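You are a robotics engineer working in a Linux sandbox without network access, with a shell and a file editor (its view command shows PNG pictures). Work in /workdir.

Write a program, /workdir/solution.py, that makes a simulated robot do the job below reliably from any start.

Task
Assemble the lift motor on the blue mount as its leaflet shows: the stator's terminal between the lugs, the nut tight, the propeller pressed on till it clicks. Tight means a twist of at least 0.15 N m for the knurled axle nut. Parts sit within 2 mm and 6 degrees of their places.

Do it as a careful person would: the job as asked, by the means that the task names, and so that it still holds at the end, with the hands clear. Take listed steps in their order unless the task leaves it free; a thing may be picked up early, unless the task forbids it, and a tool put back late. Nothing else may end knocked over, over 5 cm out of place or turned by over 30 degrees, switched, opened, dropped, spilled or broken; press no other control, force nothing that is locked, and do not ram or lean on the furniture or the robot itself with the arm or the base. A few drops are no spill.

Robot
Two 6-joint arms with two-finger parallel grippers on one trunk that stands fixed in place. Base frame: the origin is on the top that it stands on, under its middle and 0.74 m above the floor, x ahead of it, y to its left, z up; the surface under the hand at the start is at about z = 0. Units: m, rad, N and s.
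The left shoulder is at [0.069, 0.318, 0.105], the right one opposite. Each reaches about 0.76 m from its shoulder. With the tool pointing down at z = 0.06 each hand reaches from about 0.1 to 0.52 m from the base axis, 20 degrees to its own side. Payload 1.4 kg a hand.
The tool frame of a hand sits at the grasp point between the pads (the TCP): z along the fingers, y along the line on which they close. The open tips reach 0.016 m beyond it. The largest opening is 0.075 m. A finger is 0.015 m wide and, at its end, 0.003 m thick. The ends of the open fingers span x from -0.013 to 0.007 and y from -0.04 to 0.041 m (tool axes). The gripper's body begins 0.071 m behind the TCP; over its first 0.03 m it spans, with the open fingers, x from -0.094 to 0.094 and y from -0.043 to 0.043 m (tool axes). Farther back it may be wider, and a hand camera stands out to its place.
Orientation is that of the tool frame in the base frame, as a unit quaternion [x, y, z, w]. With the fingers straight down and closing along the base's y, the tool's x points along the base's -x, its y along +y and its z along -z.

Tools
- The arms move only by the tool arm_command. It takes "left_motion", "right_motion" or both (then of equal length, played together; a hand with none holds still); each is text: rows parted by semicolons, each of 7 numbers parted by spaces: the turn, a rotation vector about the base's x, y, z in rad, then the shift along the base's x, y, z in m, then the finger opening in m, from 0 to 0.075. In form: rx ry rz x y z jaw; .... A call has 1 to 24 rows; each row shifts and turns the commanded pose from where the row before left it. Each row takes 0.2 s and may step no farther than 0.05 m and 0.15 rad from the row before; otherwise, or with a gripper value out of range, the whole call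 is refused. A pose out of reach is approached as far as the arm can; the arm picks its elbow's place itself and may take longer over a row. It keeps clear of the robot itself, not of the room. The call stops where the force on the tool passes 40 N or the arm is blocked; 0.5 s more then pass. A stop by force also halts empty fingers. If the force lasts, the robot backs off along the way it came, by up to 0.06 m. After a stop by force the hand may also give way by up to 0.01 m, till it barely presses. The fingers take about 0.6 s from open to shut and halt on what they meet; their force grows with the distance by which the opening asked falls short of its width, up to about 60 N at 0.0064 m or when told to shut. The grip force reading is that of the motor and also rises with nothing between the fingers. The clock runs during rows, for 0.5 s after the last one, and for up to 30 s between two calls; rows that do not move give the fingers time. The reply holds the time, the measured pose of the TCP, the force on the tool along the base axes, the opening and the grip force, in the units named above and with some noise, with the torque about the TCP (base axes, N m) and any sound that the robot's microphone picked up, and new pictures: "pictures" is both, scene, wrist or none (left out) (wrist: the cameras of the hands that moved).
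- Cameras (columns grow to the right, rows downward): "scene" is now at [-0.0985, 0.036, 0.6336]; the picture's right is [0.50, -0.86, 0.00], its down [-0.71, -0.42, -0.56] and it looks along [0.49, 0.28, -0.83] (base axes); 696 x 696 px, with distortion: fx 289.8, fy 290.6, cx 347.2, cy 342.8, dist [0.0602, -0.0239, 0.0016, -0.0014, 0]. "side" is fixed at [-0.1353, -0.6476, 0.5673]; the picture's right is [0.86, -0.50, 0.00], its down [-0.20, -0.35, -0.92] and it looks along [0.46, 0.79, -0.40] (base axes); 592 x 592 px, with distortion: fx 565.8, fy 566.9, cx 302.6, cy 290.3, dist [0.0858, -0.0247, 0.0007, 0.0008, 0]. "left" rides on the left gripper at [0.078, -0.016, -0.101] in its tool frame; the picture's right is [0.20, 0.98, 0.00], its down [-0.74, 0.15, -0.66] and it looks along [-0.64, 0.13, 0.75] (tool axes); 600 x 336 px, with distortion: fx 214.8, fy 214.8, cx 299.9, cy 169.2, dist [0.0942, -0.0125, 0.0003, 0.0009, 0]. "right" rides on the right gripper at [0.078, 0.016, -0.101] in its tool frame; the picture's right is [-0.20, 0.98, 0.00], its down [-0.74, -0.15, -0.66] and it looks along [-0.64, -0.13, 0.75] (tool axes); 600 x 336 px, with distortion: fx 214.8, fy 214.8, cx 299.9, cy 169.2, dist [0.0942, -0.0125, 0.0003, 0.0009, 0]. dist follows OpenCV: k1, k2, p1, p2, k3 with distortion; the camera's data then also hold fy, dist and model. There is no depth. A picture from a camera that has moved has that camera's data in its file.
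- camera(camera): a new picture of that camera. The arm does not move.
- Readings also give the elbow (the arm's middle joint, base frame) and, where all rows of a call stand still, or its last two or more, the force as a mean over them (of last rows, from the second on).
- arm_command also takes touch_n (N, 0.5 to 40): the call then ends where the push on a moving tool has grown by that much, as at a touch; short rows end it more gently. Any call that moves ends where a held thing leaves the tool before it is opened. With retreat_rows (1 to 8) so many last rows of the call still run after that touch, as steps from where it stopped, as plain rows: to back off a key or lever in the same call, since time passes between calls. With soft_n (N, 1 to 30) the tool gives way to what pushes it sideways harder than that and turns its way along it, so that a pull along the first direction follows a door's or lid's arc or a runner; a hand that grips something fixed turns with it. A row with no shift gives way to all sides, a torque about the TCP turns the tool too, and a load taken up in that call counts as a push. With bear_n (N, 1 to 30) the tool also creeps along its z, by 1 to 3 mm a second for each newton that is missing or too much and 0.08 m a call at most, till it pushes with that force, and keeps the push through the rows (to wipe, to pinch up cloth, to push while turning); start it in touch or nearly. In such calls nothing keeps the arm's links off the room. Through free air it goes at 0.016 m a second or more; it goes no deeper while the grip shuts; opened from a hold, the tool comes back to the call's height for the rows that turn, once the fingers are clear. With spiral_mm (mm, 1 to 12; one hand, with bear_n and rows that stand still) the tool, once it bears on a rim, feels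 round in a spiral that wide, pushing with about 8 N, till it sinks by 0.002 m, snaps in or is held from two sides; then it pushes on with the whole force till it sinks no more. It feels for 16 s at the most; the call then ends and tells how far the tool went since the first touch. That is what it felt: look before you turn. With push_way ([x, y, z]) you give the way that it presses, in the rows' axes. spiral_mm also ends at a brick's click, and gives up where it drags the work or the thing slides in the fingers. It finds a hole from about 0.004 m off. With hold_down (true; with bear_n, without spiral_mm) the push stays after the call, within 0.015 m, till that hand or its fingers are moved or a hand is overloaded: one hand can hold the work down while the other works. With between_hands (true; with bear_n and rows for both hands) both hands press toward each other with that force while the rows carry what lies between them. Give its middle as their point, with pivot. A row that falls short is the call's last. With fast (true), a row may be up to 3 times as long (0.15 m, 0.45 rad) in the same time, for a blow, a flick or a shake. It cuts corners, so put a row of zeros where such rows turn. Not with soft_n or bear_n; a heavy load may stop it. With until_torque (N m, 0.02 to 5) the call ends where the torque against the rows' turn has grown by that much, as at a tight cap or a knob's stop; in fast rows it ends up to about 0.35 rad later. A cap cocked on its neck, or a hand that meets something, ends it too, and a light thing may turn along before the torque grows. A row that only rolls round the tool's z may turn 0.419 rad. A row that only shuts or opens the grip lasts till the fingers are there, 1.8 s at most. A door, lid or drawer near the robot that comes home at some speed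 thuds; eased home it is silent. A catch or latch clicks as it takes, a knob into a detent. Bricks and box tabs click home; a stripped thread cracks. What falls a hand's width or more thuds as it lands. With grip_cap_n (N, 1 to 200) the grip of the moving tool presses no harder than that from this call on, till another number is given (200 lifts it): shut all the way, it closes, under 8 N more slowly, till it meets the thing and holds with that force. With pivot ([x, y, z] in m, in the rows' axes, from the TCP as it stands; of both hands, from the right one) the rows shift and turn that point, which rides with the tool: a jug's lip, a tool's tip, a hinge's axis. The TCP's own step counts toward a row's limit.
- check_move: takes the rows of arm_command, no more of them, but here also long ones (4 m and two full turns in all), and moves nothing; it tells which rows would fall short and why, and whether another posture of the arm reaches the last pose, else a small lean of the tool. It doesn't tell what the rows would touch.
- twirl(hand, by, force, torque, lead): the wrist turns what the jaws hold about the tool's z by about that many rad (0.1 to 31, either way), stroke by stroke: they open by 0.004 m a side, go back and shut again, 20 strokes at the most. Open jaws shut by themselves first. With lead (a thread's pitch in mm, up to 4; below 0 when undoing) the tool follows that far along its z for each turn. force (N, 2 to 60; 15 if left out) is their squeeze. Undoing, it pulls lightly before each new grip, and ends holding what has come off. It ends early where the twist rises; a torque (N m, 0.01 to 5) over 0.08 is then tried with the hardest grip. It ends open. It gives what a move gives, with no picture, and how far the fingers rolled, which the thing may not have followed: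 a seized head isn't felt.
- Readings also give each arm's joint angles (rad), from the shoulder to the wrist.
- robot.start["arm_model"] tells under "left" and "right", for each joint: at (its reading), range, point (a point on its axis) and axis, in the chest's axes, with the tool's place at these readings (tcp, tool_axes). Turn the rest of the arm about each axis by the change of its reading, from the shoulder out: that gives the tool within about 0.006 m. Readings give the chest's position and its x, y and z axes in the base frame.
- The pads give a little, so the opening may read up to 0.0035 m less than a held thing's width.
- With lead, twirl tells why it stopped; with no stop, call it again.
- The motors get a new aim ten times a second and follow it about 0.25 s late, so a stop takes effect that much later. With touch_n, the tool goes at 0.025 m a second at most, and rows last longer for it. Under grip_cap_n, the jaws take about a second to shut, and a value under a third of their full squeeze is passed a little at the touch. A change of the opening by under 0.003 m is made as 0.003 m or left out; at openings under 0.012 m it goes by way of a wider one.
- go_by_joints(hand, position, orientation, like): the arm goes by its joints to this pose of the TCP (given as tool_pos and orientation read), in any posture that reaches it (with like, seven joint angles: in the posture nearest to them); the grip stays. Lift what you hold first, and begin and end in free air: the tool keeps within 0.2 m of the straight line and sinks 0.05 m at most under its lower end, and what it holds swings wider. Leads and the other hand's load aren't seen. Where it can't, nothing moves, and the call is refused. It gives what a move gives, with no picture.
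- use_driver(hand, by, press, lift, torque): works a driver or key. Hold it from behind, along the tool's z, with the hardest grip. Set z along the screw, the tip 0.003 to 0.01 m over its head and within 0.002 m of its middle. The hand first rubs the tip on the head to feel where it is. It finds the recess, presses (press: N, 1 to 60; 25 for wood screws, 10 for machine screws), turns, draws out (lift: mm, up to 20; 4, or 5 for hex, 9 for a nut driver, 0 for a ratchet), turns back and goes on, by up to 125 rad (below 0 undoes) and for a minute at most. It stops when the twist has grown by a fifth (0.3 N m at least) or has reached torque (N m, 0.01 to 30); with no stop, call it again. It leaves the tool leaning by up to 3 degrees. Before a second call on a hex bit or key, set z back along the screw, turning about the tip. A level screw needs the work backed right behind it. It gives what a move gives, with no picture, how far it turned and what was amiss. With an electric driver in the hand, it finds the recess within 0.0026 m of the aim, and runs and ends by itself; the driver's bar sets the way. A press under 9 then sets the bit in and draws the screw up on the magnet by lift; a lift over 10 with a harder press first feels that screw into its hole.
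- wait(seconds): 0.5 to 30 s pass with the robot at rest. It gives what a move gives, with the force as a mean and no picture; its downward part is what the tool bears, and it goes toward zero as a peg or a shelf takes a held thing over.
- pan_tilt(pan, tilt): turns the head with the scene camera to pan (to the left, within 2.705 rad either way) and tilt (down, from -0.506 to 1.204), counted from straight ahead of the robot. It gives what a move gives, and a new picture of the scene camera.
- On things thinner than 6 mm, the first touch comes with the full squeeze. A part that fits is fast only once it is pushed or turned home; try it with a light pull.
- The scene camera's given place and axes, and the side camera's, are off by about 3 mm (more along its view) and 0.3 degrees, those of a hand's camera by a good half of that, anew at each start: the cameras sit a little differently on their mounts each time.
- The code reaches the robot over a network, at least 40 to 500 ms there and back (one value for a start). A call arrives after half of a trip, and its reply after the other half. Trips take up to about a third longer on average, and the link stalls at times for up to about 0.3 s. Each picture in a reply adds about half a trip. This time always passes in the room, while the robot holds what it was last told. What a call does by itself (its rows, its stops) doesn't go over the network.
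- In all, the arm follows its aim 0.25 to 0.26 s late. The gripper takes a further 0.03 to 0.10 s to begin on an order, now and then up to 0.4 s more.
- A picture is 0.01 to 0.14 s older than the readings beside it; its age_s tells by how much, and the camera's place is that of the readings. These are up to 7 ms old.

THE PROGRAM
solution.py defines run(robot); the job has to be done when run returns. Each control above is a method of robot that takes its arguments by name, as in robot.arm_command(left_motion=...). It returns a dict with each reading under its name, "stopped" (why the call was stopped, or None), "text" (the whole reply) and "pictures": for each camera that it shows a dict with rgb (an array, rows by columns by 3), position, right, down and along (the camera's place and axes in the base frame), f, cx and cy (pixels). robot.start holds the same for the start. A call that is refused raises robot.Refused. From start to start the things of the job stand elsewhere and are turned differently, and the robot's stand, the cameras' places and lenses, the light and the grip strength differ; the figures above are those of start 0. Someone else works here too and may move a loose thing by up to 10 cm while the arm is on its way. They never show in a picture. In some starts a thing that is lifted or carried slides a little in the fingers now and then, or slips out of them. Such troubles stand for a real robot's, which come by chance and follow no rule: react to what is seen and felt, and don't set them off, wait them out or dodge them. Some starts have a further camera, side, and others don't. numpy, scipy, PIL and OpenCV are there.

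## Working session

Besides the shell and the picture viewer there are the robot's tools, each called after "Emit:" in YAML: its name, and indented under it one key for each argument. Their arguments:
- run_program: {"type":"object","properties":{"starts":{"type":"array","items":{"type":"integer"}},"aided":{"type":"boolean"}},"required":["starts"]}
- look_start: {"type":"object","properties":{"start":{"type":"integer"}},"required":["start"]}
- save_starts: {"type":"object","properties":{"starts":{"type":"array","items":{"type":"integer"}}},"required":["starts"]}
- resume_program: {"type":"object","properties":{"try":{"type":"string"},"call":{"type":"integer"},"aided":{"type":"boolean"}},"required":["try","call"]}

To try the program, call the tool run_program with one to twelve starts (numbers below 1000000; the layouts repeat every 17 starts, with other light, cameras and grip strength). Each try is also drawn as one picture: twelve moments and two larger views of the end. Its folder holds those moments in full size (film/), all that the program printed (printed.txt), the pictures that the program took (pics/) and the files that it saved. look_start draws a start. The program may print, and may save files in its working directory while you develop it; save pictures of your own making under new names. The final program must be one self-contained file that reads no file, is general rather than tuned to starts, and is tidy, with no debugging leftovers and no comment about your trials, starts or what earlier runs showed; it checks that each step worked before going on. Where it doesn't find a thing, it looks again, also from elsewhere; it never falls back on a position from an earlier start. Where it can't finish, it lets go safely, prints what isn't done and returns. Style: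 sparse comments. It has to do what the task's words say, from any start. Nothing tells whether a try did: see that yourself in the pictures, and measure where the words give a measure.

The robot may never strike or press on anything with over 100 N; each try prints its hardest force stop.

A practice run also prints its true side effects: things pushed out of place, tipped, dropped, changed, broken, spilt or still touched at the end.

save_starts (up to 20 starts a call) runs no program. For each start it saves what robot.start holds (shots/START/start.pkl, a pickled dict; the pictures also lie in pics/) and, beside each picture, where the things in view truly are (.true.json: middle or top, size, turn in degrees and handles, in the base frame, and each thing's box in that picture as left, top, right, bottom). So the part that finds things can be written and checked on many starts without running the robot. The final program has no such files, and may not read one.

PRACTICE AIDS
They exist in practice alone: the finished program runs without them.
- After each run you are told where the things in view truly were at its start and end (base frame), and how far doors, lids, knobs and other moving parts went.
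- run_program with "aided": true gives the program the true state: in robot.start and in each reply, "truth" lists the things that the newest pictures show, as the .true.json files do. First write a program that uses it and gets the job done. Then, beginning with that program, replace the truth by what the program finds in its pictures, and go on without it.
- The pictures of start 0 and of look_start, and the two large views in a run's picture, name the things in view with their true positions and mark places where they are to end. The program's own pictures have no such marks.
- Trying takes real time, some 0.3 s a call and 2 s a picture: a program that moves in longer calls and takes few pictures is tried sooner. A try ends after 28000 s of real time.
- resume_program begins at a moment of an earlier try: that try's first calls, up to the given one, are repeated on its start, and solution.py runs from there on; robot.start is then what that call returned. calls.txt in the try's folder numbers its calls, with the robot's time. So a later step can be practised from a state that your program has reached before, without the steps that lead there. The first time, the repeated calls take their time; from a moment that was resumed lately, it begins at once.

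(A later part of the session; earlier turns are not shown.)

View /workdir/pics/m0.png

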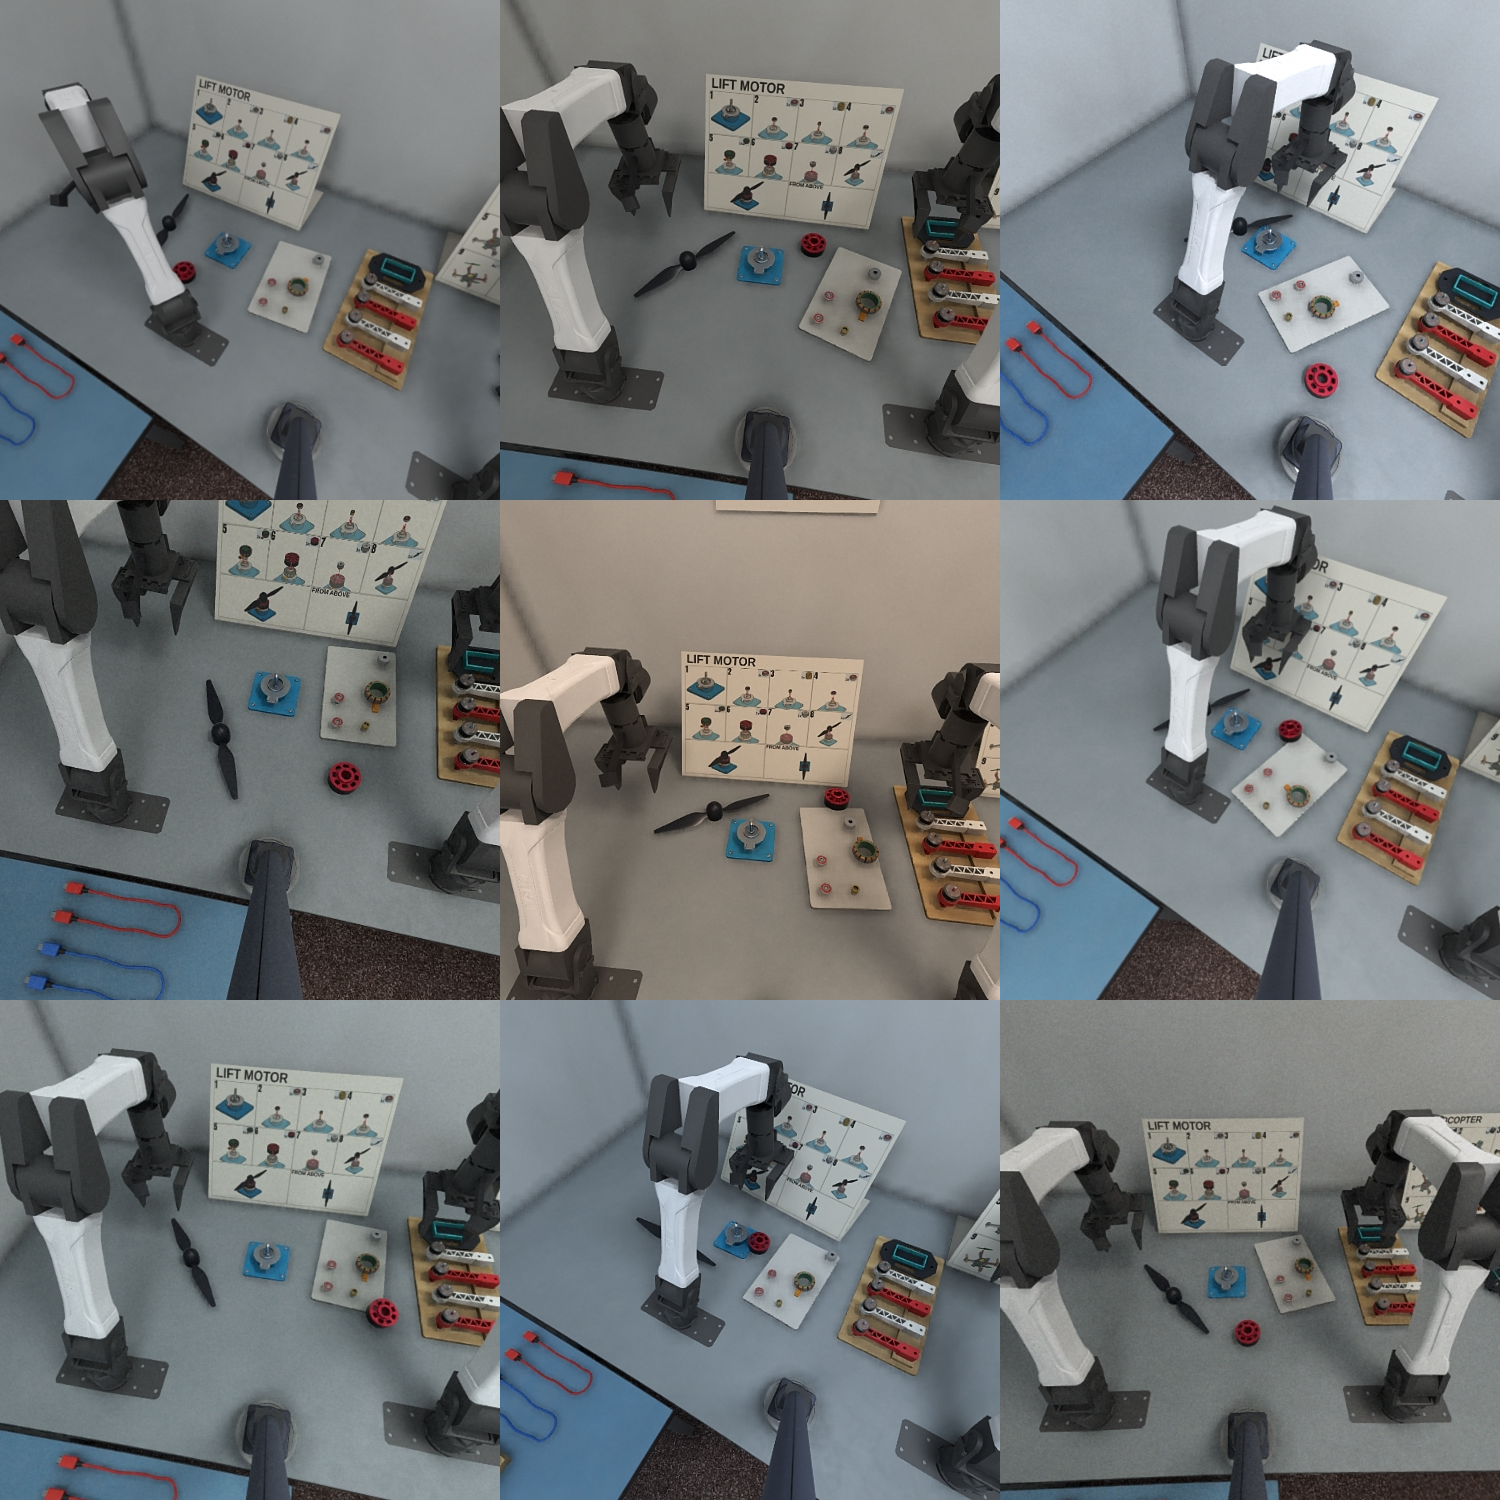

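View /workdir/pics/m1.png

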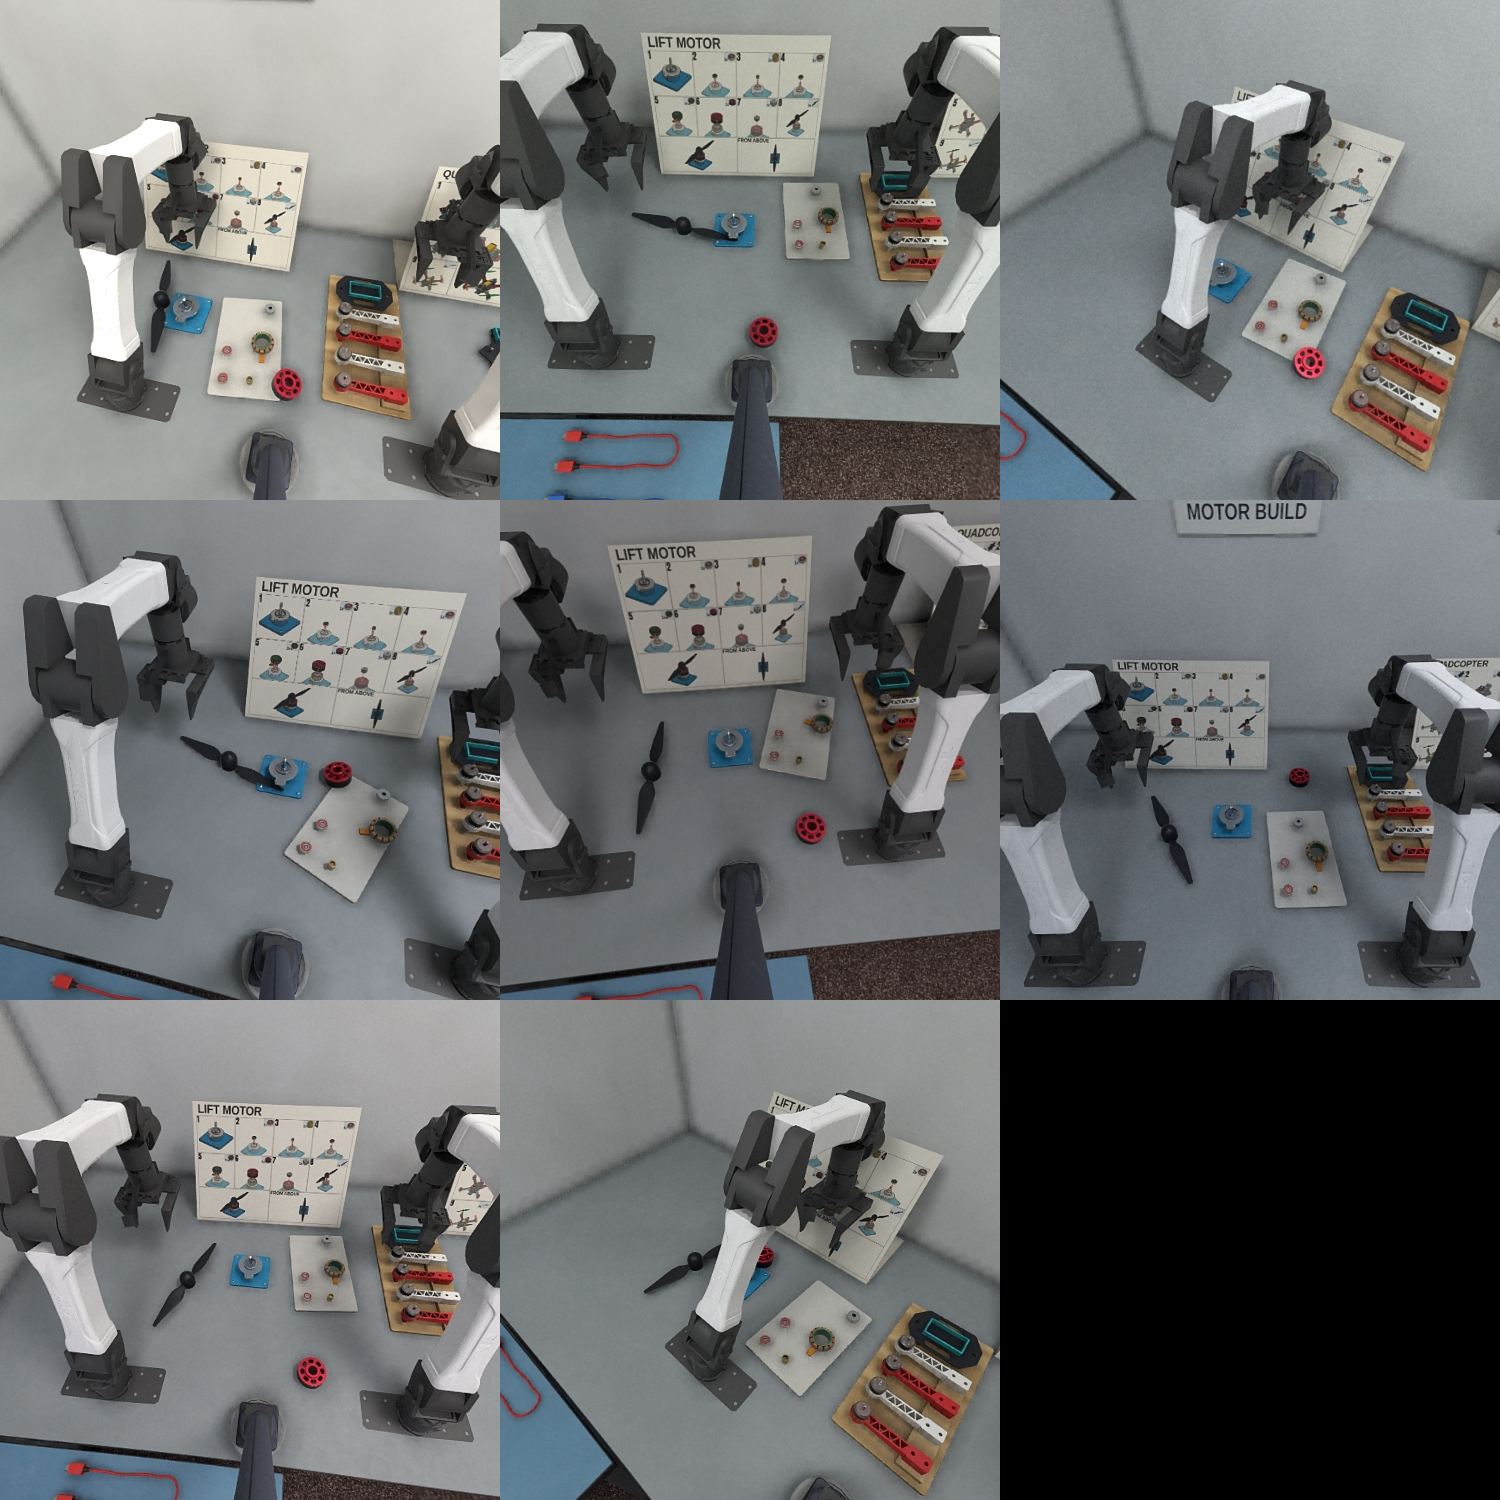

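```bash
mkdir -p /workdir/dev; cd /workdir; cat > dev/base0.py <<'EOF'
import numpy as np, pickle, cv2, time
from scipy.spatial.transform import Rotation as Rot
np.set_printoptions(precision=4, suppress=True, linewidth=160)
DOWN = np.diag([-1.0, 1.0, -1.0])
def rz(a): return Rot.from_rotvec([0,0,a]).as_matrix()
def ry(a): return Rot.from_rotvec([0,a,0]).as_matrix()
def rx(a): return Rot.from_rotvec([a,0,0]).as_matrix()
LOG=[]
class Arm:
    def __init__(s, robot, side):
        s.robot=robot; s.side=side; s.r=robot.start; s.jaw=s.r[side+'_finger_gap']
    @property
    def p(s): return np.array(s.r[s.side+'_tool_pos'])
    @property
    def R(s): return Rot.from_quat(s.r[s.side+'_orientation']).as_matrix()
    def rows(s, rows, **kw):
        txt='; '.join(' '.join('%.5f'%v for v in r) for r in rows)
        s.r=s.robot.arm_command(**{s.side+'_motion':txt}, **kw)
        LOG.append(dict(rows=rows, kw=kw, r=s.r, side=s.side))
        return s.r
    def step(s, d, w=(0,0,0), jaw=None, v=0.03, still=0, **kw):
        if jaw is not None: s.jaw=jaw
        d=np.array(d,float); w=np.array(w,float)
        n=max(1,int(np.ceil(max(np.linalg.norm(d)/v, np.linalg.norm(w)/0.12))))
        rows=[[*(w/n),*(d/n),s.jaw]]*n+[[0]*6+[s.jaw]]*still
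        while len(rows)>24:
            s.rows(rows[:24]); rows=rows[24:]
        return s.rows(rows, **kw)
    def go(s, p, R=None, **kw):
        w=np.zeros(3) if R is None else Rot.from_matrix(R@s.R.T).as_rotvec()
        return s.step(np.array(p)-s.p, w, **kw)
    def show(s, tag=''):
        r=s.r; k=s.side
        print(tag, 't=%.1f'%r['clock'], s.p, np.degrees(Rot.from_matrix(s.R@DOWN.T).as_rotvec()).round(2), 'F',r[k+'_ft_force'],'M',r[k+'_moment'],'gap',r[k+'_finger_gap'],r[k+'_grip_force'], r['stopped'])
    def pic(s, name=None):
        r=s.robot.camera(camera=name or s.side); LOG.append(dict(r=r, side=s.side, cam=name or s.side)); return r
def dump():
    pickle.dump(LOG, open('log.pkl','wb'))
EOF
cat > dev/e1.py <<'EOF'
def run(robot):
    print(robot.start.keys()); print(robot.start.get('truth'))
    L=Arm(robot,'left'); L.show('start')
    for i in range(3):
        L.step([0,0,0]); L.show('zero')
    print(L.r['text'])
    L.step([0,0,0.1]); L.show('up .1')
    L.step([0,0,0]); L.show('zero')
    for y in (0.13,0.0,-0.1):
        for z,x in ((0.33,0.52),(0.22,0.47)):
            L.go([x,y,z], ry(-0.85)@DOWN); L.show('look')
            r=L.pic()
    print(r['text']); print(r.keys()); print(r.get('truth'))
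    L.go([0.38,0.05,0.2], DOWN); L.show()
    for p in ([0.40,0.03,0.09],[0.38,0.03,0.08],[0.30,-0.09,0.07],[0.32,-0.17,0.07],[0.39,-0.19,0.07],[0.46,-0.06,0.08],[0.40,0.21,0.09]):
        L.go(p, DOWN); L.show(str(p)); L.pic()
    L.go([0.38,0.05,0.2], DOWN); L.show()
    dump()
EOF
cat dev/base0.py dev/e1.py > solution.py
```

```text
(no output)
```

Emit:
run_program:
  starts: [1]
  aided: true

```text
start 1: the program ran to its end; ended at 29 s after 33 calls; force stops 1, the hardest at 40 N; side effects: none; picture: runs/002_start1/film.png
truly, at the start (base frame, m): ball bearing middle [0.235, -0.082, 0.022], turned 69.0 degrees; ball bearing middle [0.292, -0.103, 0.022], turned 69.0 degrees; brass bearing spacer middle [0.216, -0.134, 0.023], turned 69.0 degrees; copper-wound stator middle [0.28, -0.181, 0.019], turned -111.0 degrees; rotor bell middle [0.434, -0.067, 0.014], turned -126.0 degrees; knurled axle nut middle [0.363, -0.202, 0.018], turned -50.0 degrees; spinner propeller middle [0.348, 0.217, 0.02], turned 49.0 degrees; red motor arm middle [0.374, -0.37, 0.039], turned 90.0 degrees; white motor arm middle [0.43, -0.37, 0.039], turned 90.0 degrees; white motor arm middle [0.318, -0.37, 0.039], turned 90.0 degrees; arm board middle [0.397, -0.37, 0.009], turned -90.0 degrees; top plate middle [0.512, -0.37, 0.023], turned 0.0 degrees; red motor arm middle [0.262, -0.37, 0.039], turned 90.0 degrees; motor parts board middle [0.304, -0.156, 0.012], turned -111.0 degrees; lift motor leaflet middle [0.612, 0.005, 0.133], turned -92.0 degrees; quadcopter hub plate middle [0.375, -0.67, 0.024], turned -90.0 degrees
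truly, at the end (base frame, m): ball bearing middle [0.235, -0.082, 0.022], turned 69.0 degrees; ball bearing middle [0.292, -0.103, 0.022], turned 69.0 degrees; brass bearing spacer middle [0.216, -0.134, 0.023], turned 69.0 degrees; copper-wound stator middle [0.28, -0.181, 0.019], turned -111.0 degrees; rotor bell middle [0.434, -0.067, 0.014], turned -126.0 degrees; knurled axle nut middle [0.363, -0.202, 0.018], turned -50.0 degrees; spinner propeller middle [0.348, 0.217, 0.02], turned 49.0 degrees; red motor arm middle [0.374, -0.37, 0.039], turned 90.0 degrees; white motor arm middle [0.43, -0.37, 0.039], turned 90.0 degrees; white motor arm middle [0.318, -0.37, 0.039], turned 90.0 degrees; arm board middle [0.397, -0.37, 0.009], turned -90.0 degrees; top plate middle [0.512, -0.37, 0.023], turned 0.0 degrees; red motor arm middle [0.262, -0.37, 0.039], turned 90.0 degrees; motor parts board middle [0.304, -0.156, 0.012], turned -111.0 degrees; lift motor leaflet middle [0.612, 0.005, 0.133], turned -92.0 degrees; quadcopter hub plate middle [0.375, -0.67, 0.024], turned -90.0 degrees
.0, 'tilt': 0, 'foot_top_z': [0.008, 0.07]}, {'name': 'white motor arm', 'centre': [0.43, -0.37, 0.039], 'size': [0.136, 0.032, 0.062], 'yaw': 90.0, 'tilt': 0, 'foot_top_z': [0.008, 0.07]}, {'name': 'white motor arm', 'centre': [0.318, -0.37, 0.039], 'size': [0.136, 0.032, 0.062], 'yaw': 90.0, 'tilt': 0, 'foot_top_z': [0.008, 0.07]}, {'name': 'arm board', 'centre': [0.397, -0.37, 0.009], 'size': [0.17, 0.33, 0.018], 'yaw': -90.0, 'tilt': 0, 'foot_top_z': [0.0, 0.019]}, {'name': 'top plate', 'centre': [0.512, -0.37, 0.023], 'size': [0.092, 0.136, 0.014], 'yaw': 0.0, 'tilt': 0, 'foot_top_z': [0.016, 0.03]}, {'name': 'red motor arm', 'centre': [0.262, -0.37, 0.039], 'size': [0.136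, 0.032, 0.062], 'yaw': 90.0, 'tilt': 0, 'foot_top_z': [0.008, 0.07]}, {'name': 'motor parts board', 'centre': [0.304, -0.156, 0.012], 'size': [0.15, 0.24, 0.024], 'yaw': -111.0, 'tilt': 0, 'foot_top_z': [0.0, 0.024]}, {'name': 'lift motor leaflet', 'centre': [0.612, 0.005, 0.133], 'size': [0.42, 0.193, 0.265], 'yaw': -92.0, 'tilt': 0, 'foot_top_z': [0.0, 0.265]}, {'name': 'quadcopter hub plate', 'centre': [0.375, -0.67, 0.024], 'size': [0.119, 0.205, 0.047], 'yaw': -90.0, 'tilt': 0, 'foot_top_z': [0.0, 0.047]}]
 t=16.1 [ 0.476  -0.0199  0.2199] [  2.59 -45.53  -0.35] F [0.9, -1.9, 0.3] M [0.04, -0.02, -0.01] gap 0.075 0.0 None
[0.4, 0.03, 0.09] t=18.2 [0.3991 0.0312 0.1089] [-0.57 -3.55  2.06] F [-0.5, -0.2, 1.2] M [-0.01, -0.05, 0.08] gap 0.075 0.1 None
[0.38, 0.03, 0.08] t=19.6 [0.3781 0.0342 0.0809] [0.23 2.18 0.46] F [1.9, -1.1, 1.8] M [0.05, 0.01, 0.0] gap 0.075 0.1 None
[0.3, -0.09, 0.07] t=21.5 [0.3655 0.0167 0.0701] [19.12 -6.91 -4.15] F [9.0, 27.5, -1.6] M [-0.18, 0.22, -0.49] gap 0.075 0.6 None
[0.32, -0.17, 0.07] t=22.6 [0.3657 0.0156 0.0696] [20.4  -7.15 -3.46] F [10.5, 29.9, -1.0] M [-0.27, 0.25, -0.51] gap 0.075 0.0 None
[0.39, -0.19, 0.07] t=23.8 [0.3666 0.0142 0.0699] [20.63 -7.26 -3.23] F [9.6, 30.7, 0.4] M [-0.17, 0.19, -0.55] gap 0.075 1.0 None
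[0.46, -0.06, 0.08] t=25.2 [0.3674 0.0134 0.0702] [20.76 -7.04 -3.11] F [9.3, 30.3, 0.6] M [-0.16, 0.09, -0.48] gap 0.075 0.2 None
[0.4, 0.21, 0.09] t=27.0 [ 0.31   -0.0343  0.0544] [-6.42  2.98  0.57] F [-2.9, 2.7, -1.4] M [-0.01, 0.01, 0.01] gap 0.075 0.1 stopped in row 5 (left hand): the force on the tool passed its limit at 40 N (the readings are from after the stop); the commanded pose is now the measured one
 t=28.8 [0.3444 0.0031 0.1237] [-3.21  0.11  0.23] F [-5.1, 4.0, -2.5] M [-0.07, 0.0, 0.01] gap 0.075 0.1 None
```

```bash
cd /workdir/runs/002_start1; ls . pics film; cut -c1-330 printed.txt | grep -v "^\[{" | head -70; head -20 calls.txt | cut -c1-200
```

```text
.:
calls.txt
film
film.png
log.pkl
pics
printed.txt
solution.py

film:
00_0s.png
01_5s.png
02_5s.png
03_11s.png
04_11s.png
05_16s.png
06_16s.png
07_22s.png
08_22s.png
09_27s.png
10_27s.png
11_29s.png

pics:
000_left.json
000_left.png
000_right.json
000_right.png
000_scene.json
000_scene.png
000_side.json
000_side.png
008_left.json
008_left.png
010_left.json
010_left.png
013_left.json
013_left.png
015_left.json
015_left.png
017_left.json
017_left.png
019_left.json
019_left.png
023_left.json
023_left.png
025_left.json
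025_left.png
028_left.json
028_left.png
030_left.json
030_left.png
032_left.json
032_left.png
034_left.json
034_left.png
037_left.json
037_left.png
dict_keys(['stopped', 'text', 'clock', 'left_tool_pos', 'left_orientation', 'left_ft_force', 'left_moment', 'left_finger_gap', 'left_grip_force', 'left_joint angles', 'left_elbow', 'right_tool_pos', 'right_orientation', 'right_ft_force', 'right_moment', 'right_finger_gap', 'right_grip_force', 'right_joint angles', 'right_elbow',
start t=0.0 [0.3965 0.294  0.1177] [-0.69  0.34  0.34] F [0.6, -0.7, -0.2] M [-0.02, 0.0, -0.04] gap 0.075 0.1 None
zero t=1.4 [0.3965 0.2938 0.1177] [-0.69  0.34  0.34] F [-0.1, -0.8, 0.0] M [-0.01, 0.02, -0.01] gap 0.075 0.0 None
zero t=2.2 [0.3965 0.2938 0.1177] [-0.69  0.34  0.34] F [-0.6, 0.9, 0.7] M [-0.02, 0.02, -0.01] gap 0.075 0.1 None
zero t=3.1 [0.3965 0.2938 0.1177] [-0.69  0.34  0.34] F [0.3, -0.4, 0.2] M [0.0, -0.04, 0.0] gap 0.075 0.1 None
clock: 3.1
left_tool_pos: [0.3965, 0.2938, 0.1177]
left_orientation: [-0.003, 1.0, -0.006, -0.003]
left_ft_force: [0.3, -0.4, 0.2]
left_mean force: [-0.04, -0.22, 0.18]
left_moment: [0.0, -0.04, 0.0]
left_finger_gap: 0.075
left_grip_force: 0.1
left_joint angles: [0.01, 0.429, 0.0, 1.332, 1.386, 1.559, 0.016]
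left_elbow: [0.1901, 0.2991, 0.3451]
right_tool_pos: [0.3982, -0.2942, 0.1252]
right_orientation: [0.002, 1.0, 0.005, -0.005]
right_ft_force: [-0.1, 0.7, 0.2]
right_mean force: [0.11, 0.02, -0.11]
right_moment: [-0.01, -0.02, 0.0]
right_finger_gap: 0.075
right_grip_force: 0.0
right_joint angles: [0.01, 0.443, 0.0, 1.283, 1.424, 1.56, 0.014]
right_elbow: [0.1931, -0.2989, 0.3439]
left joints allow a turn about the tool's z of: [2.094, -2.094]
chest position: [-0.0001, 0.0, 0.105]
chest axes: [[1.0, 0.0, 0.0], [0.0, 1.0, 0.0], [0.0, 0.0, 1.0]]
head pan, tilt: [0.134, 0.972]
up .1 t=4.2 [0.3978 0.2937 0.1526] [-0.69 -0.8   0.34] F [-4.8, 0.6, -2.3] M [0.0, -0.07, 0.02] gap 0.075 0.1 None
zero t=5.1 [0.3938 0.2936 0.1532] [-0.69  0.11  0.34] F [-2.5, -0.6, -2.0] M [0.0, 0.01, -0.01] gap 0.075 0.1 None
look t=7.4 [0.4807 0.1772 0.2816] [ -0.47 -34.3   -1.05] F [-2.4, 1.0, -0.7] M [0.01, 0.06, -0.05] gap 0.075 0.2 None
look t=8.9 [0.4642 0.1313 0.2075] [  0.71 -45.54  -1.18] F [2.9, -0.3, 1.1] M [0.07, 0.03, -0.07] gap 0.075 0.0 None
look t=10.9 [0.5129 0.0487 0.3003] [ -1.66 -53.48   1.55] F [-1.2, 0.9, -0.7] M [-0.04, -0.04, -0.08] gap 0.075 0.0 None
look t=12.6 [0.4629 0.0027 0.2193] [  0.71 -47.13  -0.94] F [0.6, -1.0, 2.1] M [0.03, 0.03, -0.04] gap 0.075 0.1 None
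look t=13.9 [ 0.4806 -0.0226  0.2437] [ -0.59 -49.03   0.47] F [-1.0, 2.1, -1.1] M [-0.04, -0.03, -0.05] gap 0.075 0.1 None
look t=15.0 [ 0.4781 -0.022   0.2315] [  1.06 -47.28  -0.12] F [1.2, -0.6, 0.6] M [0.02, 0.07, -0.06] gap 0.075 0.0 None
taken
dict_keys(['stopped', 'text', 'taken', 'truth', 'pictures'])
 t=16.1 [ 0.476  -0.0199  0.2199] [  2.59 -45.53  -0.35] F [0.9, -1.9, 0.3] M [0.04, -0.02, -0.01] gap 0.075 0.0 None
[0.4, 0.03, 0.09] t=18.2 [0.3991 0.0312 0.1089] [-0.57 -3.55  2.06] F [-0.5, -0.2, 1.2] M [-0.01, -0.05, 0.08] gap 0.075 0.1 None
[0.38, 0.03, 0.08] t=19.6 [0.3781 0.0342 0.0809] [0.23 2.18 0.46] F [1.9, -1.1, 1.8] M [0.05, 0.01, 0.0] gap 0.075 0.1 None
[0.3, -0.09, 0.07] t=21.5 [0.3655 0.0167 0.0701] [19.12 -6.91 -4.15] F [9.0, 27.5, -1.6] M [-0.18, 0.22, -0.49] gap 0.075 0.6 None
[0.32, -0.17, 0.07] t=22.6 [0.3657 0.0156 0.0696] [20.4  -7.15 -3.46] F [10.5, 29.9, -1.0] M [-0.27, 0.25, -0.51] gap 0.075 0.0 None
[0.39, -0.19, 0.07] t=23.8 [0.3666 0.0142 0.0699] [20.63 -7.26 -3.23] F [9.6, 30.7, 0.4] M [-0.17, 0.19, -0.55] gap 0.075 1.0 None
[0.46, -0.06, 0.08] t=25.2 [0.3674 0.0134 0.0702] [20.76 -7.04 -3.11] F [9.3, 30.3, 0.6] M [-0.16, 0.09, -0.48] gap 0.075 0.2 None
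[0.4, 0.21, 0.09] t=27.0 [ 0.31   -0.0343  0.0544] [-6.42  2.98  0.57] F [-2.9, 2.7, -1.4] M [-0.01, 0.01, 0.01] gap 0.075 0.1 stopped in row 5 (left hand): the force on the tool passed its limit at 40 N (the readings are from after the stop); the commanded pose is now the measured one
 t=28.8 [0.3444 0.0031 0.1237] [-3.21  0.11  0.23] F [-5.1, 4.0, -2.5] M [-0.07, 0.0, 0.01] gap 0.075 0.1 None
1 1.4 s arm_command
2 2.2 s arm_command
3 3.1 s arm_command
4 4.2 s arm_command
5 5.1 s arm_command
6 7.4 s arm_command
7 7.5 s camera
8 8.9 s arm_command
9 9.1 s camera
10 10.9 s arm_command
11 11.0 s camera
12 12.6 s arm_command
13 12.8 s camera
14 13.9 s arm_command
15 14.1 s camera
16 15.0 s arm_command
17 15.2 s camera
18 16.1 s arm_command
19 18.2 s arm_command
20 18.4 s camera
```

```bash
cd /workdir/runs/002_start1; python3 -c "
import pickle,numpy as np
L=pickle.load(open('log.pkl','rb'))
for e in L:
    if 'rows' in e:
        r=e['r']; print(np.round(np.sum(e['rows'],0)[:6],3), r['left_tool_pos'], r['left_joint angles'], [l for l in r['text'].split('\n') if not l.startswith(('left_','right_','clock','chest','head','left joints'))])
print(L[3]['r'].keys())
"
python3 -c "
from PIL import Image
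n=['008','010','013','015','017','019']
W=Image.new('RGB',(1200,1008))
for j,k in enumerate(n): W.paste(Image.open(f'pics/{k}_left.png').rotate(180),(j%2*600,j//2*336))
W.save('/workdir/pics/a.png')
"
```

```text
[0. 0. 0. 0. 0. 0.] [0.3965, 0.2938, 0.1177] [0.01, 0.429, 0.0, 1.332, 1.386, 1.559, 0.016] []
[0. 0. 0. 0. 0. 0.] [0.3965, 0.2938, 0.1177] [0.01, 0.429, 0.0, 1.332, 1.386, 1.559, 0.016] []
[0. 0. 0. 0. 0. 0.] [0.3965, 0.2938, 0.1177] [0.01, 0.429, 0.0, 1.332, 1.386, 1.559, 0.016] []
[0.  0.  0.  0.  0.  0.1] [0.3978, 0.2937, 0.1526] [0.01, 0.435, 0.0, 1.182, 1.511, 1.559, 0.016] ['left hand out of reach, approached as far as the arm can: row 2 (row 2: joint 4 at its end (1 is at the shoulder); short by 0.013 m and 0.0 rad)']
[0. 0. 0. 0. 0. 0.] [0.3938, 0.2936, 0.1532] [0.01, 0.433, 0.0, 1.183, 1.527, 1.559, 0.016] []
[ 0.014 -0.852 -0.001  0.126 -0.164  0.177] [0.4807, 0.1772, 0.2816] [0.323, 0.6, 0.0, 0.398, 1.566, 1.738, 0.253] ['left hand out of reach, approached as far as the arm can: row 8 (row 8: joint 4 at its end (1 is at the shoulder); short by 0.02 m and 0.052 rad)']
[-0.    -0.251  0.02  -0.011 -0.047 -0.062] [0.4642, 0.1313, 0.2075] [0.494, 0.159, 0.0, 1.473, 0.78, 1.922, 0.339] []
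[-0.019 -0.055  0.013  0.056 -0.131  0.123] [0.5129, 0.0487, 0.3003] [0.621, 0.707, 0.0, 0.318, 1.279, 2.044, 0.436] ["left hand out of reach, approached as far as the arm can: row 5 (row 5: the arm can't take that pose from this posture; short by 0.024 m and 0.0 rad)"]
[ 0.036  0.084 -0.012 -0.043 -0.049 -0.08 ] [0.4629, 0.0027, 0.2193] [0.766, 0.513, 0.0, 0.941, 1.03, 2.107, 0.56] []
[-0.018 -0.027  0.01   0.057 -0.103  0.111] [0.4806, -0.0226, 0.2437] [0.782, 0.81, 0.0, 0.332, 1.311, 2.128, 0.586] ["left hand out of reach, approached as far as the arm can: row 2 (row 2: the arm can't take that pose from this posture; short by 0.021 m and 0.0 rad)"]
[ 0.012  0.006 -0.003 -0.011 -0.077 -0.024] [0.4781, -0.022, 0.2315] [0.784, 0.848, 0.0, 0.293, 1.358, 2.131, 0.592] ["left hand out of reach, approached as far as the arm can: row 1 (row 1: the arm can't take that pose from this posture; short by 0.024 m and 0.0 rad)"]
[-0.019  0.825  0.002 -0.098  0.072 -0.032] [0.476, -0.0199, 0.2199] [0.784, 0.848, 0.0, 0.33, 1.363, 2.131, 0.599] ["left hand out of reach, approached as far as the arm can: row 1 (row 1: the arm can't take that pose from this posture; short by 0.013 m and 0.087 rad)"]
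[-0.045  0.795  0.006 -0.076  0.05  -0.13 ] [0.3991, 0.0312, 0.1089] [0.62, 0.799, 0.0, 0.761, 1.525, 1.6, 0.654] []
[ 0.01   0.062 -0.036 -0.019 -0.001 -0.029] [0.3781, 0.0342, 0.0809] [0.627, 0.782, 0.0, 0.922, 1.471, 1.552, 0.635] []
[-0.004 -0.038 -0.008 -0.078 -0.124 -0.011] [0.3655, 0.0167, 0.0701] [0.805, 0.958, 0.0, 0.667, 1.667, 1.892, 0.757] []
[-0.334  0.121  0.072 -0.045 -0.187 -0.   ] [0.3657, 0.0156, 0.0696] [0.812, 0.995, 0.0, 0.604, 1.712, 1.909, 0.778] ['left hand out of reach, approached as far as the arm can: row 1 (row 1: joint 4 at its end (1 is at the shoulder); short by 0.01 m and 0.017 rad)']
[-0.356  0.125  0.06   0.024 -0.206  0.   ] [0.3666, 0.0142, 0.0699] [0.813, 1.018, 0.0, 0.559, 1.737, 1.911, 0.787] ['left hand out of reach, approached as far as the arm can: row 1 (row 1: joint 4 at its end (1 is at the shoulder); short by 0.021 m and 0.035 rad)']
[-0.36   0.127  0.056  0.093 -0.074  0.01 ] [0.3674, 0.0134, 0.0702] [0.813, 1.049, 0.0, 0.501, 1.77, 1.911, 0.789] ['left hand out of reach, approached as far as the arm can: row 1 (row 1: joint 4 at its end (1 is at the shoulder); short by 0.021 m and 0.07 rad)']
[-0.362  0.123  0.054  0.033  0.197  0.02 ] [0.31, -0.0343, 0.0544] [0.806, 0.661, 0.0, 1.237, 1.197, 1.457, 0.82] ['stops so far: 1, the hardest at 40 N', 'stopped in row 5 (left hand): the force on the tool passed its limit at 40 N (the readings are from after the stop); the commanded pose is now the measured one']
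[ 0.112 -0.052 -0.01   0.07   0.084  0.146] [0.3444, 0.0031, 0.1237] [0.719, 0.689, 0.0, 0.902, 1.515, 1.527, 0.724] ['left hand out of reach, approached as far as the arm can: row 4 (row 4: joint 4 at its end (1 is at the shoulder); short by 0.019 m and 0.017 rad)', 'stops so far: 1, the hardest at 40 N']
dict_keys(['stopped', 'text', 'clock', 'left_tool_pos', 'left_orientation', 'left_ft_force', 'left_moment', 'left_finger_gap', 'left_grip_force', 'left_joint angles', 'left_elbow', 'left hand out of reach, approached as far as the arm can', 'right_tool_pos', 'right_orientation', 'right_ft_force', 'right_moment', 'right_finger_gap', 'right_grip_force', 'right_joint angles', 'right_elbow', "left joints allow a turn about the tool's z of", 'chest position', 'chest axes', 'head pan, tilt', 'truth', 'pictures'])
```

View /workdir/pics/a.png

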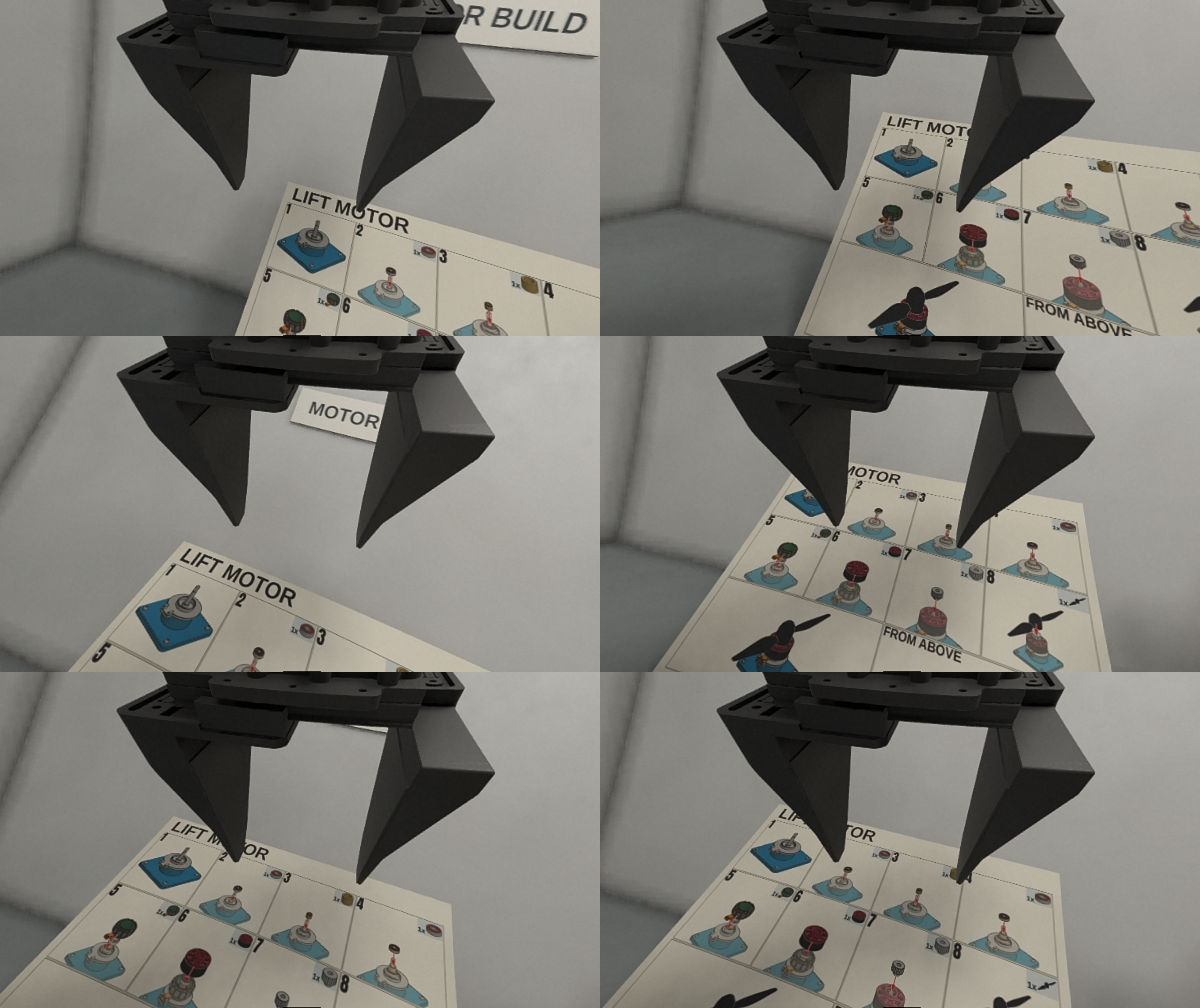

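```bash
cd /workdir/runs/002_start1; python3 -c "
from PIL import Image
n=['023','025']
W=Image.new('RGB',(1200,1344))
for j,k in enumerate(n): W.paste(Image.open(f'pics/{k}_left.png').rotate(180).resize((1200,672),Image.LANCZOS),(0,j*672))
W.save('/workdir/pics/a.png')
"; python3 -c "
import pickle
L=pickle.load(open('/workdir/runs/002_start1/log.pkl','rb'))
print(L[-5]['r']['truth'] if 'truth' in L[-5]['r'] else 0)" | cut -c1-600
```

```text
[{'name': 'ball bearing', 'centre': [0.235, -0.082, 0.022], 'size': [0.022, 0.022, 0.007], 'yaw': 69.0, 'tilt': 0, 'foot_top_z': [0.018, 0.025]}, {'name': 'ball bearing', 'centre': [0.292, -0.103, 0.022], 'size': [0.022, 0.022, 0.007], 'yaw': 69.0, 'tilt': 0, 'foot_top_z': [0.018, 0.025]}, {'name': 'brass bearing spacer', 'centre': [0.216, -0.134, 0.023], 'size': [0.014, 0.014, 0.01], 'yaw': 69.0, 'tilt': 0, 'foot_top_z': [0.018, 0.028]}, {'name': 'copper-wound stator', 'centre': [0.28, -0.181, 0.019], 'size': [0.05, 0.066, 0.022], 'yaw': -111.0, 'tilt': 0, 'foot_top_z': [0.008, 0.03]}, {'name
```

View /workdir/pics/a.png

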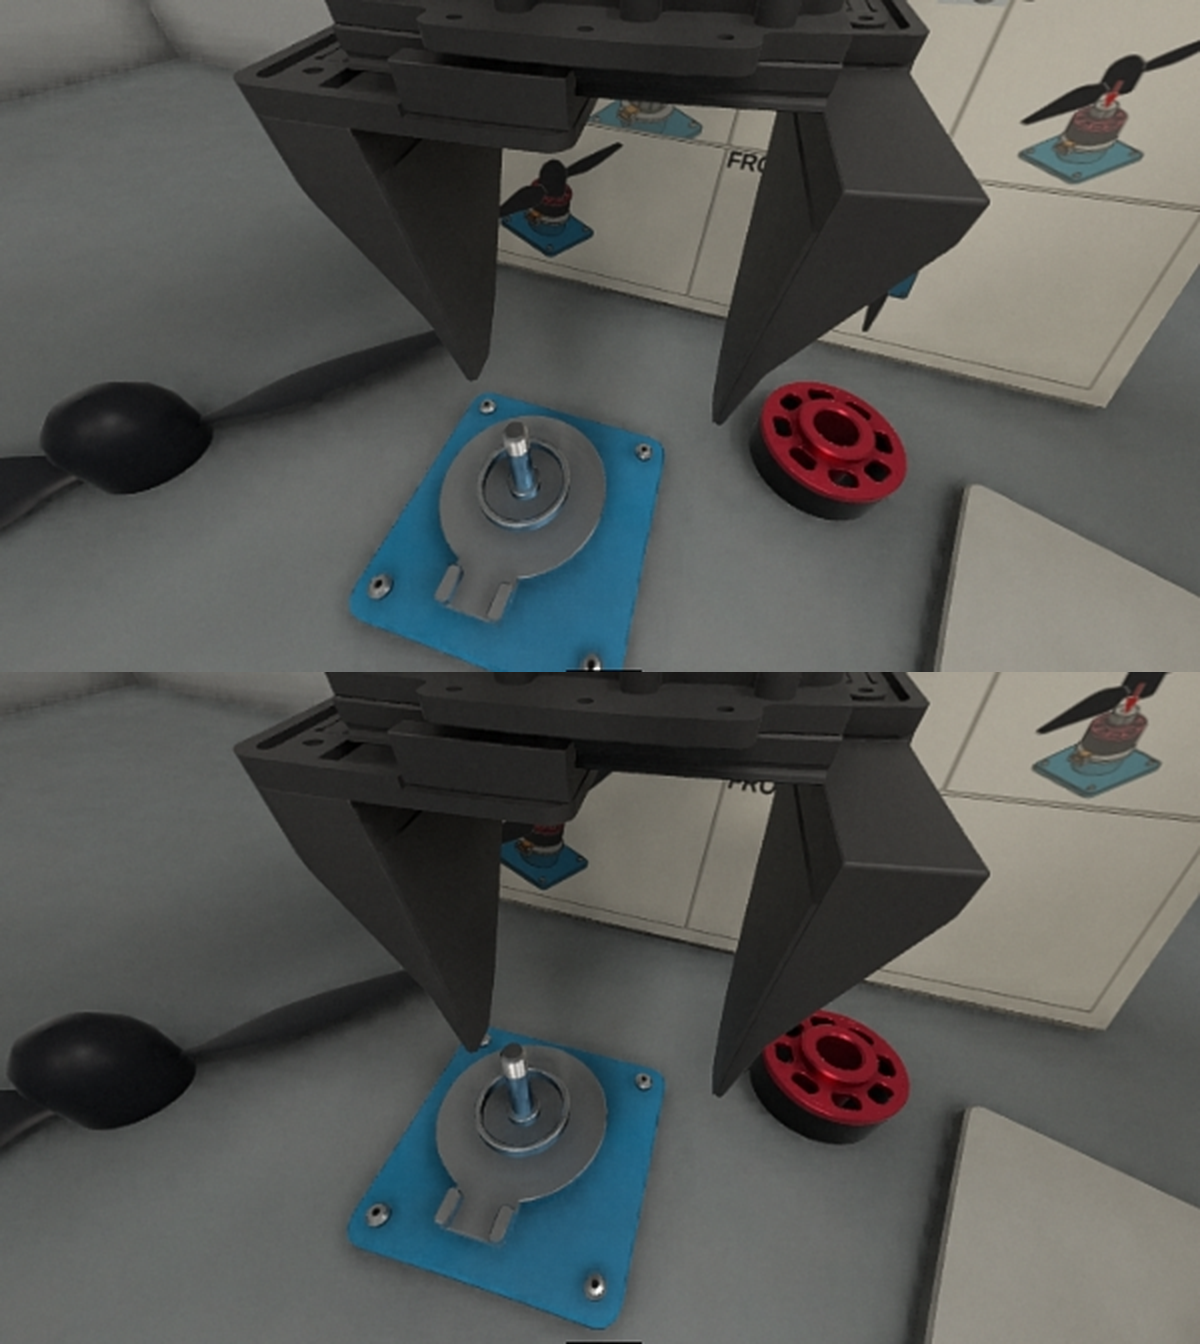

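Emit:
look_start:
  start: 1

```text
clock: 0.0
left_tool_pos: [0.3965, 0.294, 0.1177]
left_orientation: [-0.003, 1.0, -0.006, -0.003]
left_ft_force: [0.6, -0.7, -0.2]
left_moment: [-0.02, 0.0, -0.04]
left_finger_gap: 0.075
left_grip_force: 0.1
left_joint angles: [0.01, 0.429, 0.0, 1.332, 1.386, 1.559, 0.016]
left_elbow: [0.1901, 0.2991, 0.3451]
right_tool_pos: [0.3981, -0.2945, 0.1252]
right_orientation: [0.003, 1.0, 0.005, -0.005]
right_ft_force: [0.1, 0.5, -1.0]
right_moment: [0.0, 0.02, 0.01]
right_finger_gap: 0.075
right_grip_force: 0.1
right_joint angles: [0.009, 0.443, 0.0, 1.283, 1.426, 1.56, 0.014]
right_elbow: [0.1931, -0.2989, 0.3439]
chest position: [-0.0001, 0.0, 0.105]
chest axes: [[1.0, 0.0, 0.0], [0.0, 1.0, 0.0], [0.0, 0.0, 1.0]]
head pan, tilt: [0.134, 0.972]
pictures: runs/003_start1/pics/000_scene.png, runs/003_start1/pics/000_right.png, runs/003_start1/pics/000_left.png, runs/003_start1/pics/000_side.png
```

```bash
cd /workdir; cat > dev/kin.py <<'EOF'
import numpy as np
from scipy.spatial.transform import Rotation as Rot
DOWN = np.diag([-1.0, 1.0, -1.0])
def rot(v): 
    v=np.asarray(v,float); a=np.sqrt(v@v)
    if a<1e-12: return np.eye(3)
    x,y,z=v/a; K=np.array([[0,-z,y],[z,0,-x],[-y,x,0]])
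    return np.eye(3)+np.sin(a)*K+(1-np.cos(a))*K@K
def rz(a): return rot([0,0,a])
def ry(a): return rot([0,a,0])
class Kin:
    def __init__(s, start, side):
        m=start['arm_model'][side]; k=[i for i in range(7) if np.linalg.norm(m['axis'][i])>0.5]; s.k=k
        c=np.array(start['chest position'])
        s.q0=np.array(m['at'])[k]; s.lim=np.array(m['range'])[k]
        s.pt=np.array(m['point'])[k]+c; s.ax=np.array(m['axis'])[k]; s.ax/=np.linalg.norm(s.ax,axis=1)[:,None]
        s.p0=np.array(m['tcp'])+c; s.R0=Rot.from_matrix(np.array(m['tool_axes']).T).as_matrix()
    def fk(s,q):
        R=np.eye(3); t=np.zeros(3); A=[];P=[]
        for i in range(6):
            A.append(R@s.ax[i]); P.append(R@s.pt[i]+t)
            Ri=rot(s.ax[i]*(q[i]-s.q0[i])); t=t+R@(s.pt[i]-Ri@s.pt[i]); R=R@Ri
        p=R@s.p0+t; A=np.array(A); P=np.array(P)
        J=np.vstack([np.cross(A,p-P).T, A.T])
        return p,R@s.R0,J
    def ik(s,p,R,q):
        q=np.array(q,float)
        for it in range(60):
            pp,RR,J=s.fk(q); e=np.r_[p-pp,Rot.from_matrix(R@RR.T).as_rotvec()]
            if np.abs(e).max()<1e-5: return q
            d=np.linalg.solve(J.T@J+1e-5*np.eye(6),J.T@e); q+=d*min(1,0.4/np.abs(d).max())
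        return None
EOF
cat > /tmp/t.py <<'EOF'
import sys; sys.path.insert(0,'/workdir/dev')
from kin import *
import pickle
np.set_printoptions(precision=3,suppress=True,linewidth=200)
s=pickle.load(open('/workdir/shots/1/start.pkl','rb'))
K=Kin(s,'left')
L=pickle.load(open('/workdir/runs/002_start1/log.pkl','rb'))
for e in L[4:16:2]:
    if 'rows' in e:
        r=e['r']; q=np.array(r['left_joint angles'])[K.k]; p,R,J=K.fk(q)
        print((p-r['left_tool_pos'])*1000, np.degrees((Rot.from_quat(r['left_orientation']).inv()*Rot.from_matrix(R)).as_rotvec()))
for pitch in (0,10,20,30):
  for roll in ((0,90) if pitch==0 else (0,)):
    out=[]
    for r in np.arange(0.06,0.66,0.04):
        ok=[]; q=K.q0.copy()
        for z in np.arange(0.01,0.3,0.004):
            q1=K.ik(np.array([0.06+r,0.3,z]), ry(-np.radians(pitch))@rz(np.radians(roll))@DOWN, q)
            if q1 is not None:
                q=q1
                if (q>K.lim[:,0]).all() and (q<K.lim[:,1]).all(): ok.append(z)
        out.append('%.2f:%s'%(r,'%.3f-%.3f'%(min(ok),max(ok)) if ok else '-'))
    print(pitch,roll,' '.join(out))
EOF
python3 /tmp/t.py
```

```text
[-0.043  0.407  0.058] [-0.017 -0.022 -0.007]
0 0 0.06:0.010-0.122 0.10:0.010-0.146 0.14:0.010-0.166 0.18:0.010-0.174 0.22:0.010-0.178 0.26:0.010-0.174 0.30:0.010-0.166 0.34:0.010-0.150 0.38:0.010-0.126 0.42:0.010-0.090 0.46:0.010-0.030 0.50:- 0.54:- 0.58:- 0.62:- 0.66:-
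0 90 0.06:0.010-0.094 0.10:0.010-0.126 0.14:0.010-0.150 0.18:0.010-0.166 0.22:0.010-0.174 0.26:0.010-0.178 0.30:0.010-0.174 0.34:0.010-0.166 0.38:0.010-0.150 0.42:0.010-0.126 0.46:0.010-0.090 0.50:0.010-0.034 0.54:- 0.58:- 0.62:- 0.66:-
10 0 0.06:0.010-0.134 0.10:0.010-0.166 0.14:0.010-0.190 0.18:0.010-0.206 0.22:0.010-0.214 0.26:0.010-0.218 0.30:0.010-0.210 0.34:0.010-0.202 0.38:0.010-0.182 0.42:0.010-0.158 0.46:0.010-0.114 0.50:0.010-0.046 0.54:- 0.58:- 0.62:- 0.66:-
20 0 0.06:0.010-0.146 0.10:0.010-0.194 0.14:0.010-0.222 0.18:0.010-0.242 0.22:0.010-0.254 0.26:0.010-0.258 0.30:0.010-0.258 0.34:0.010-0.250 0.38:0.010-0.238 0.42:0.010-0.214 0.46:0.010-0.182 0.50:0.010-0.134 0.54:0.010-0.054 0.58:- 0.62:- 0.66:-
30 0 0.06:0.010-0.170 0.10:0.010-0.226 0.14:0.010-0.258 0.18:0.010-0.282 0.22:0.010-0.294 0.26:0.010-0.298 0.30:0.010-0.298 0.34:0.010-0.298 0.38:0.010-0.290 0.42:0.010-0.270 0.46:0.010-0.242 0.50:0.010-0.202 0.54:0.010-0.146 0.58:0.010-0.066 0.62:- 0.66:-
```

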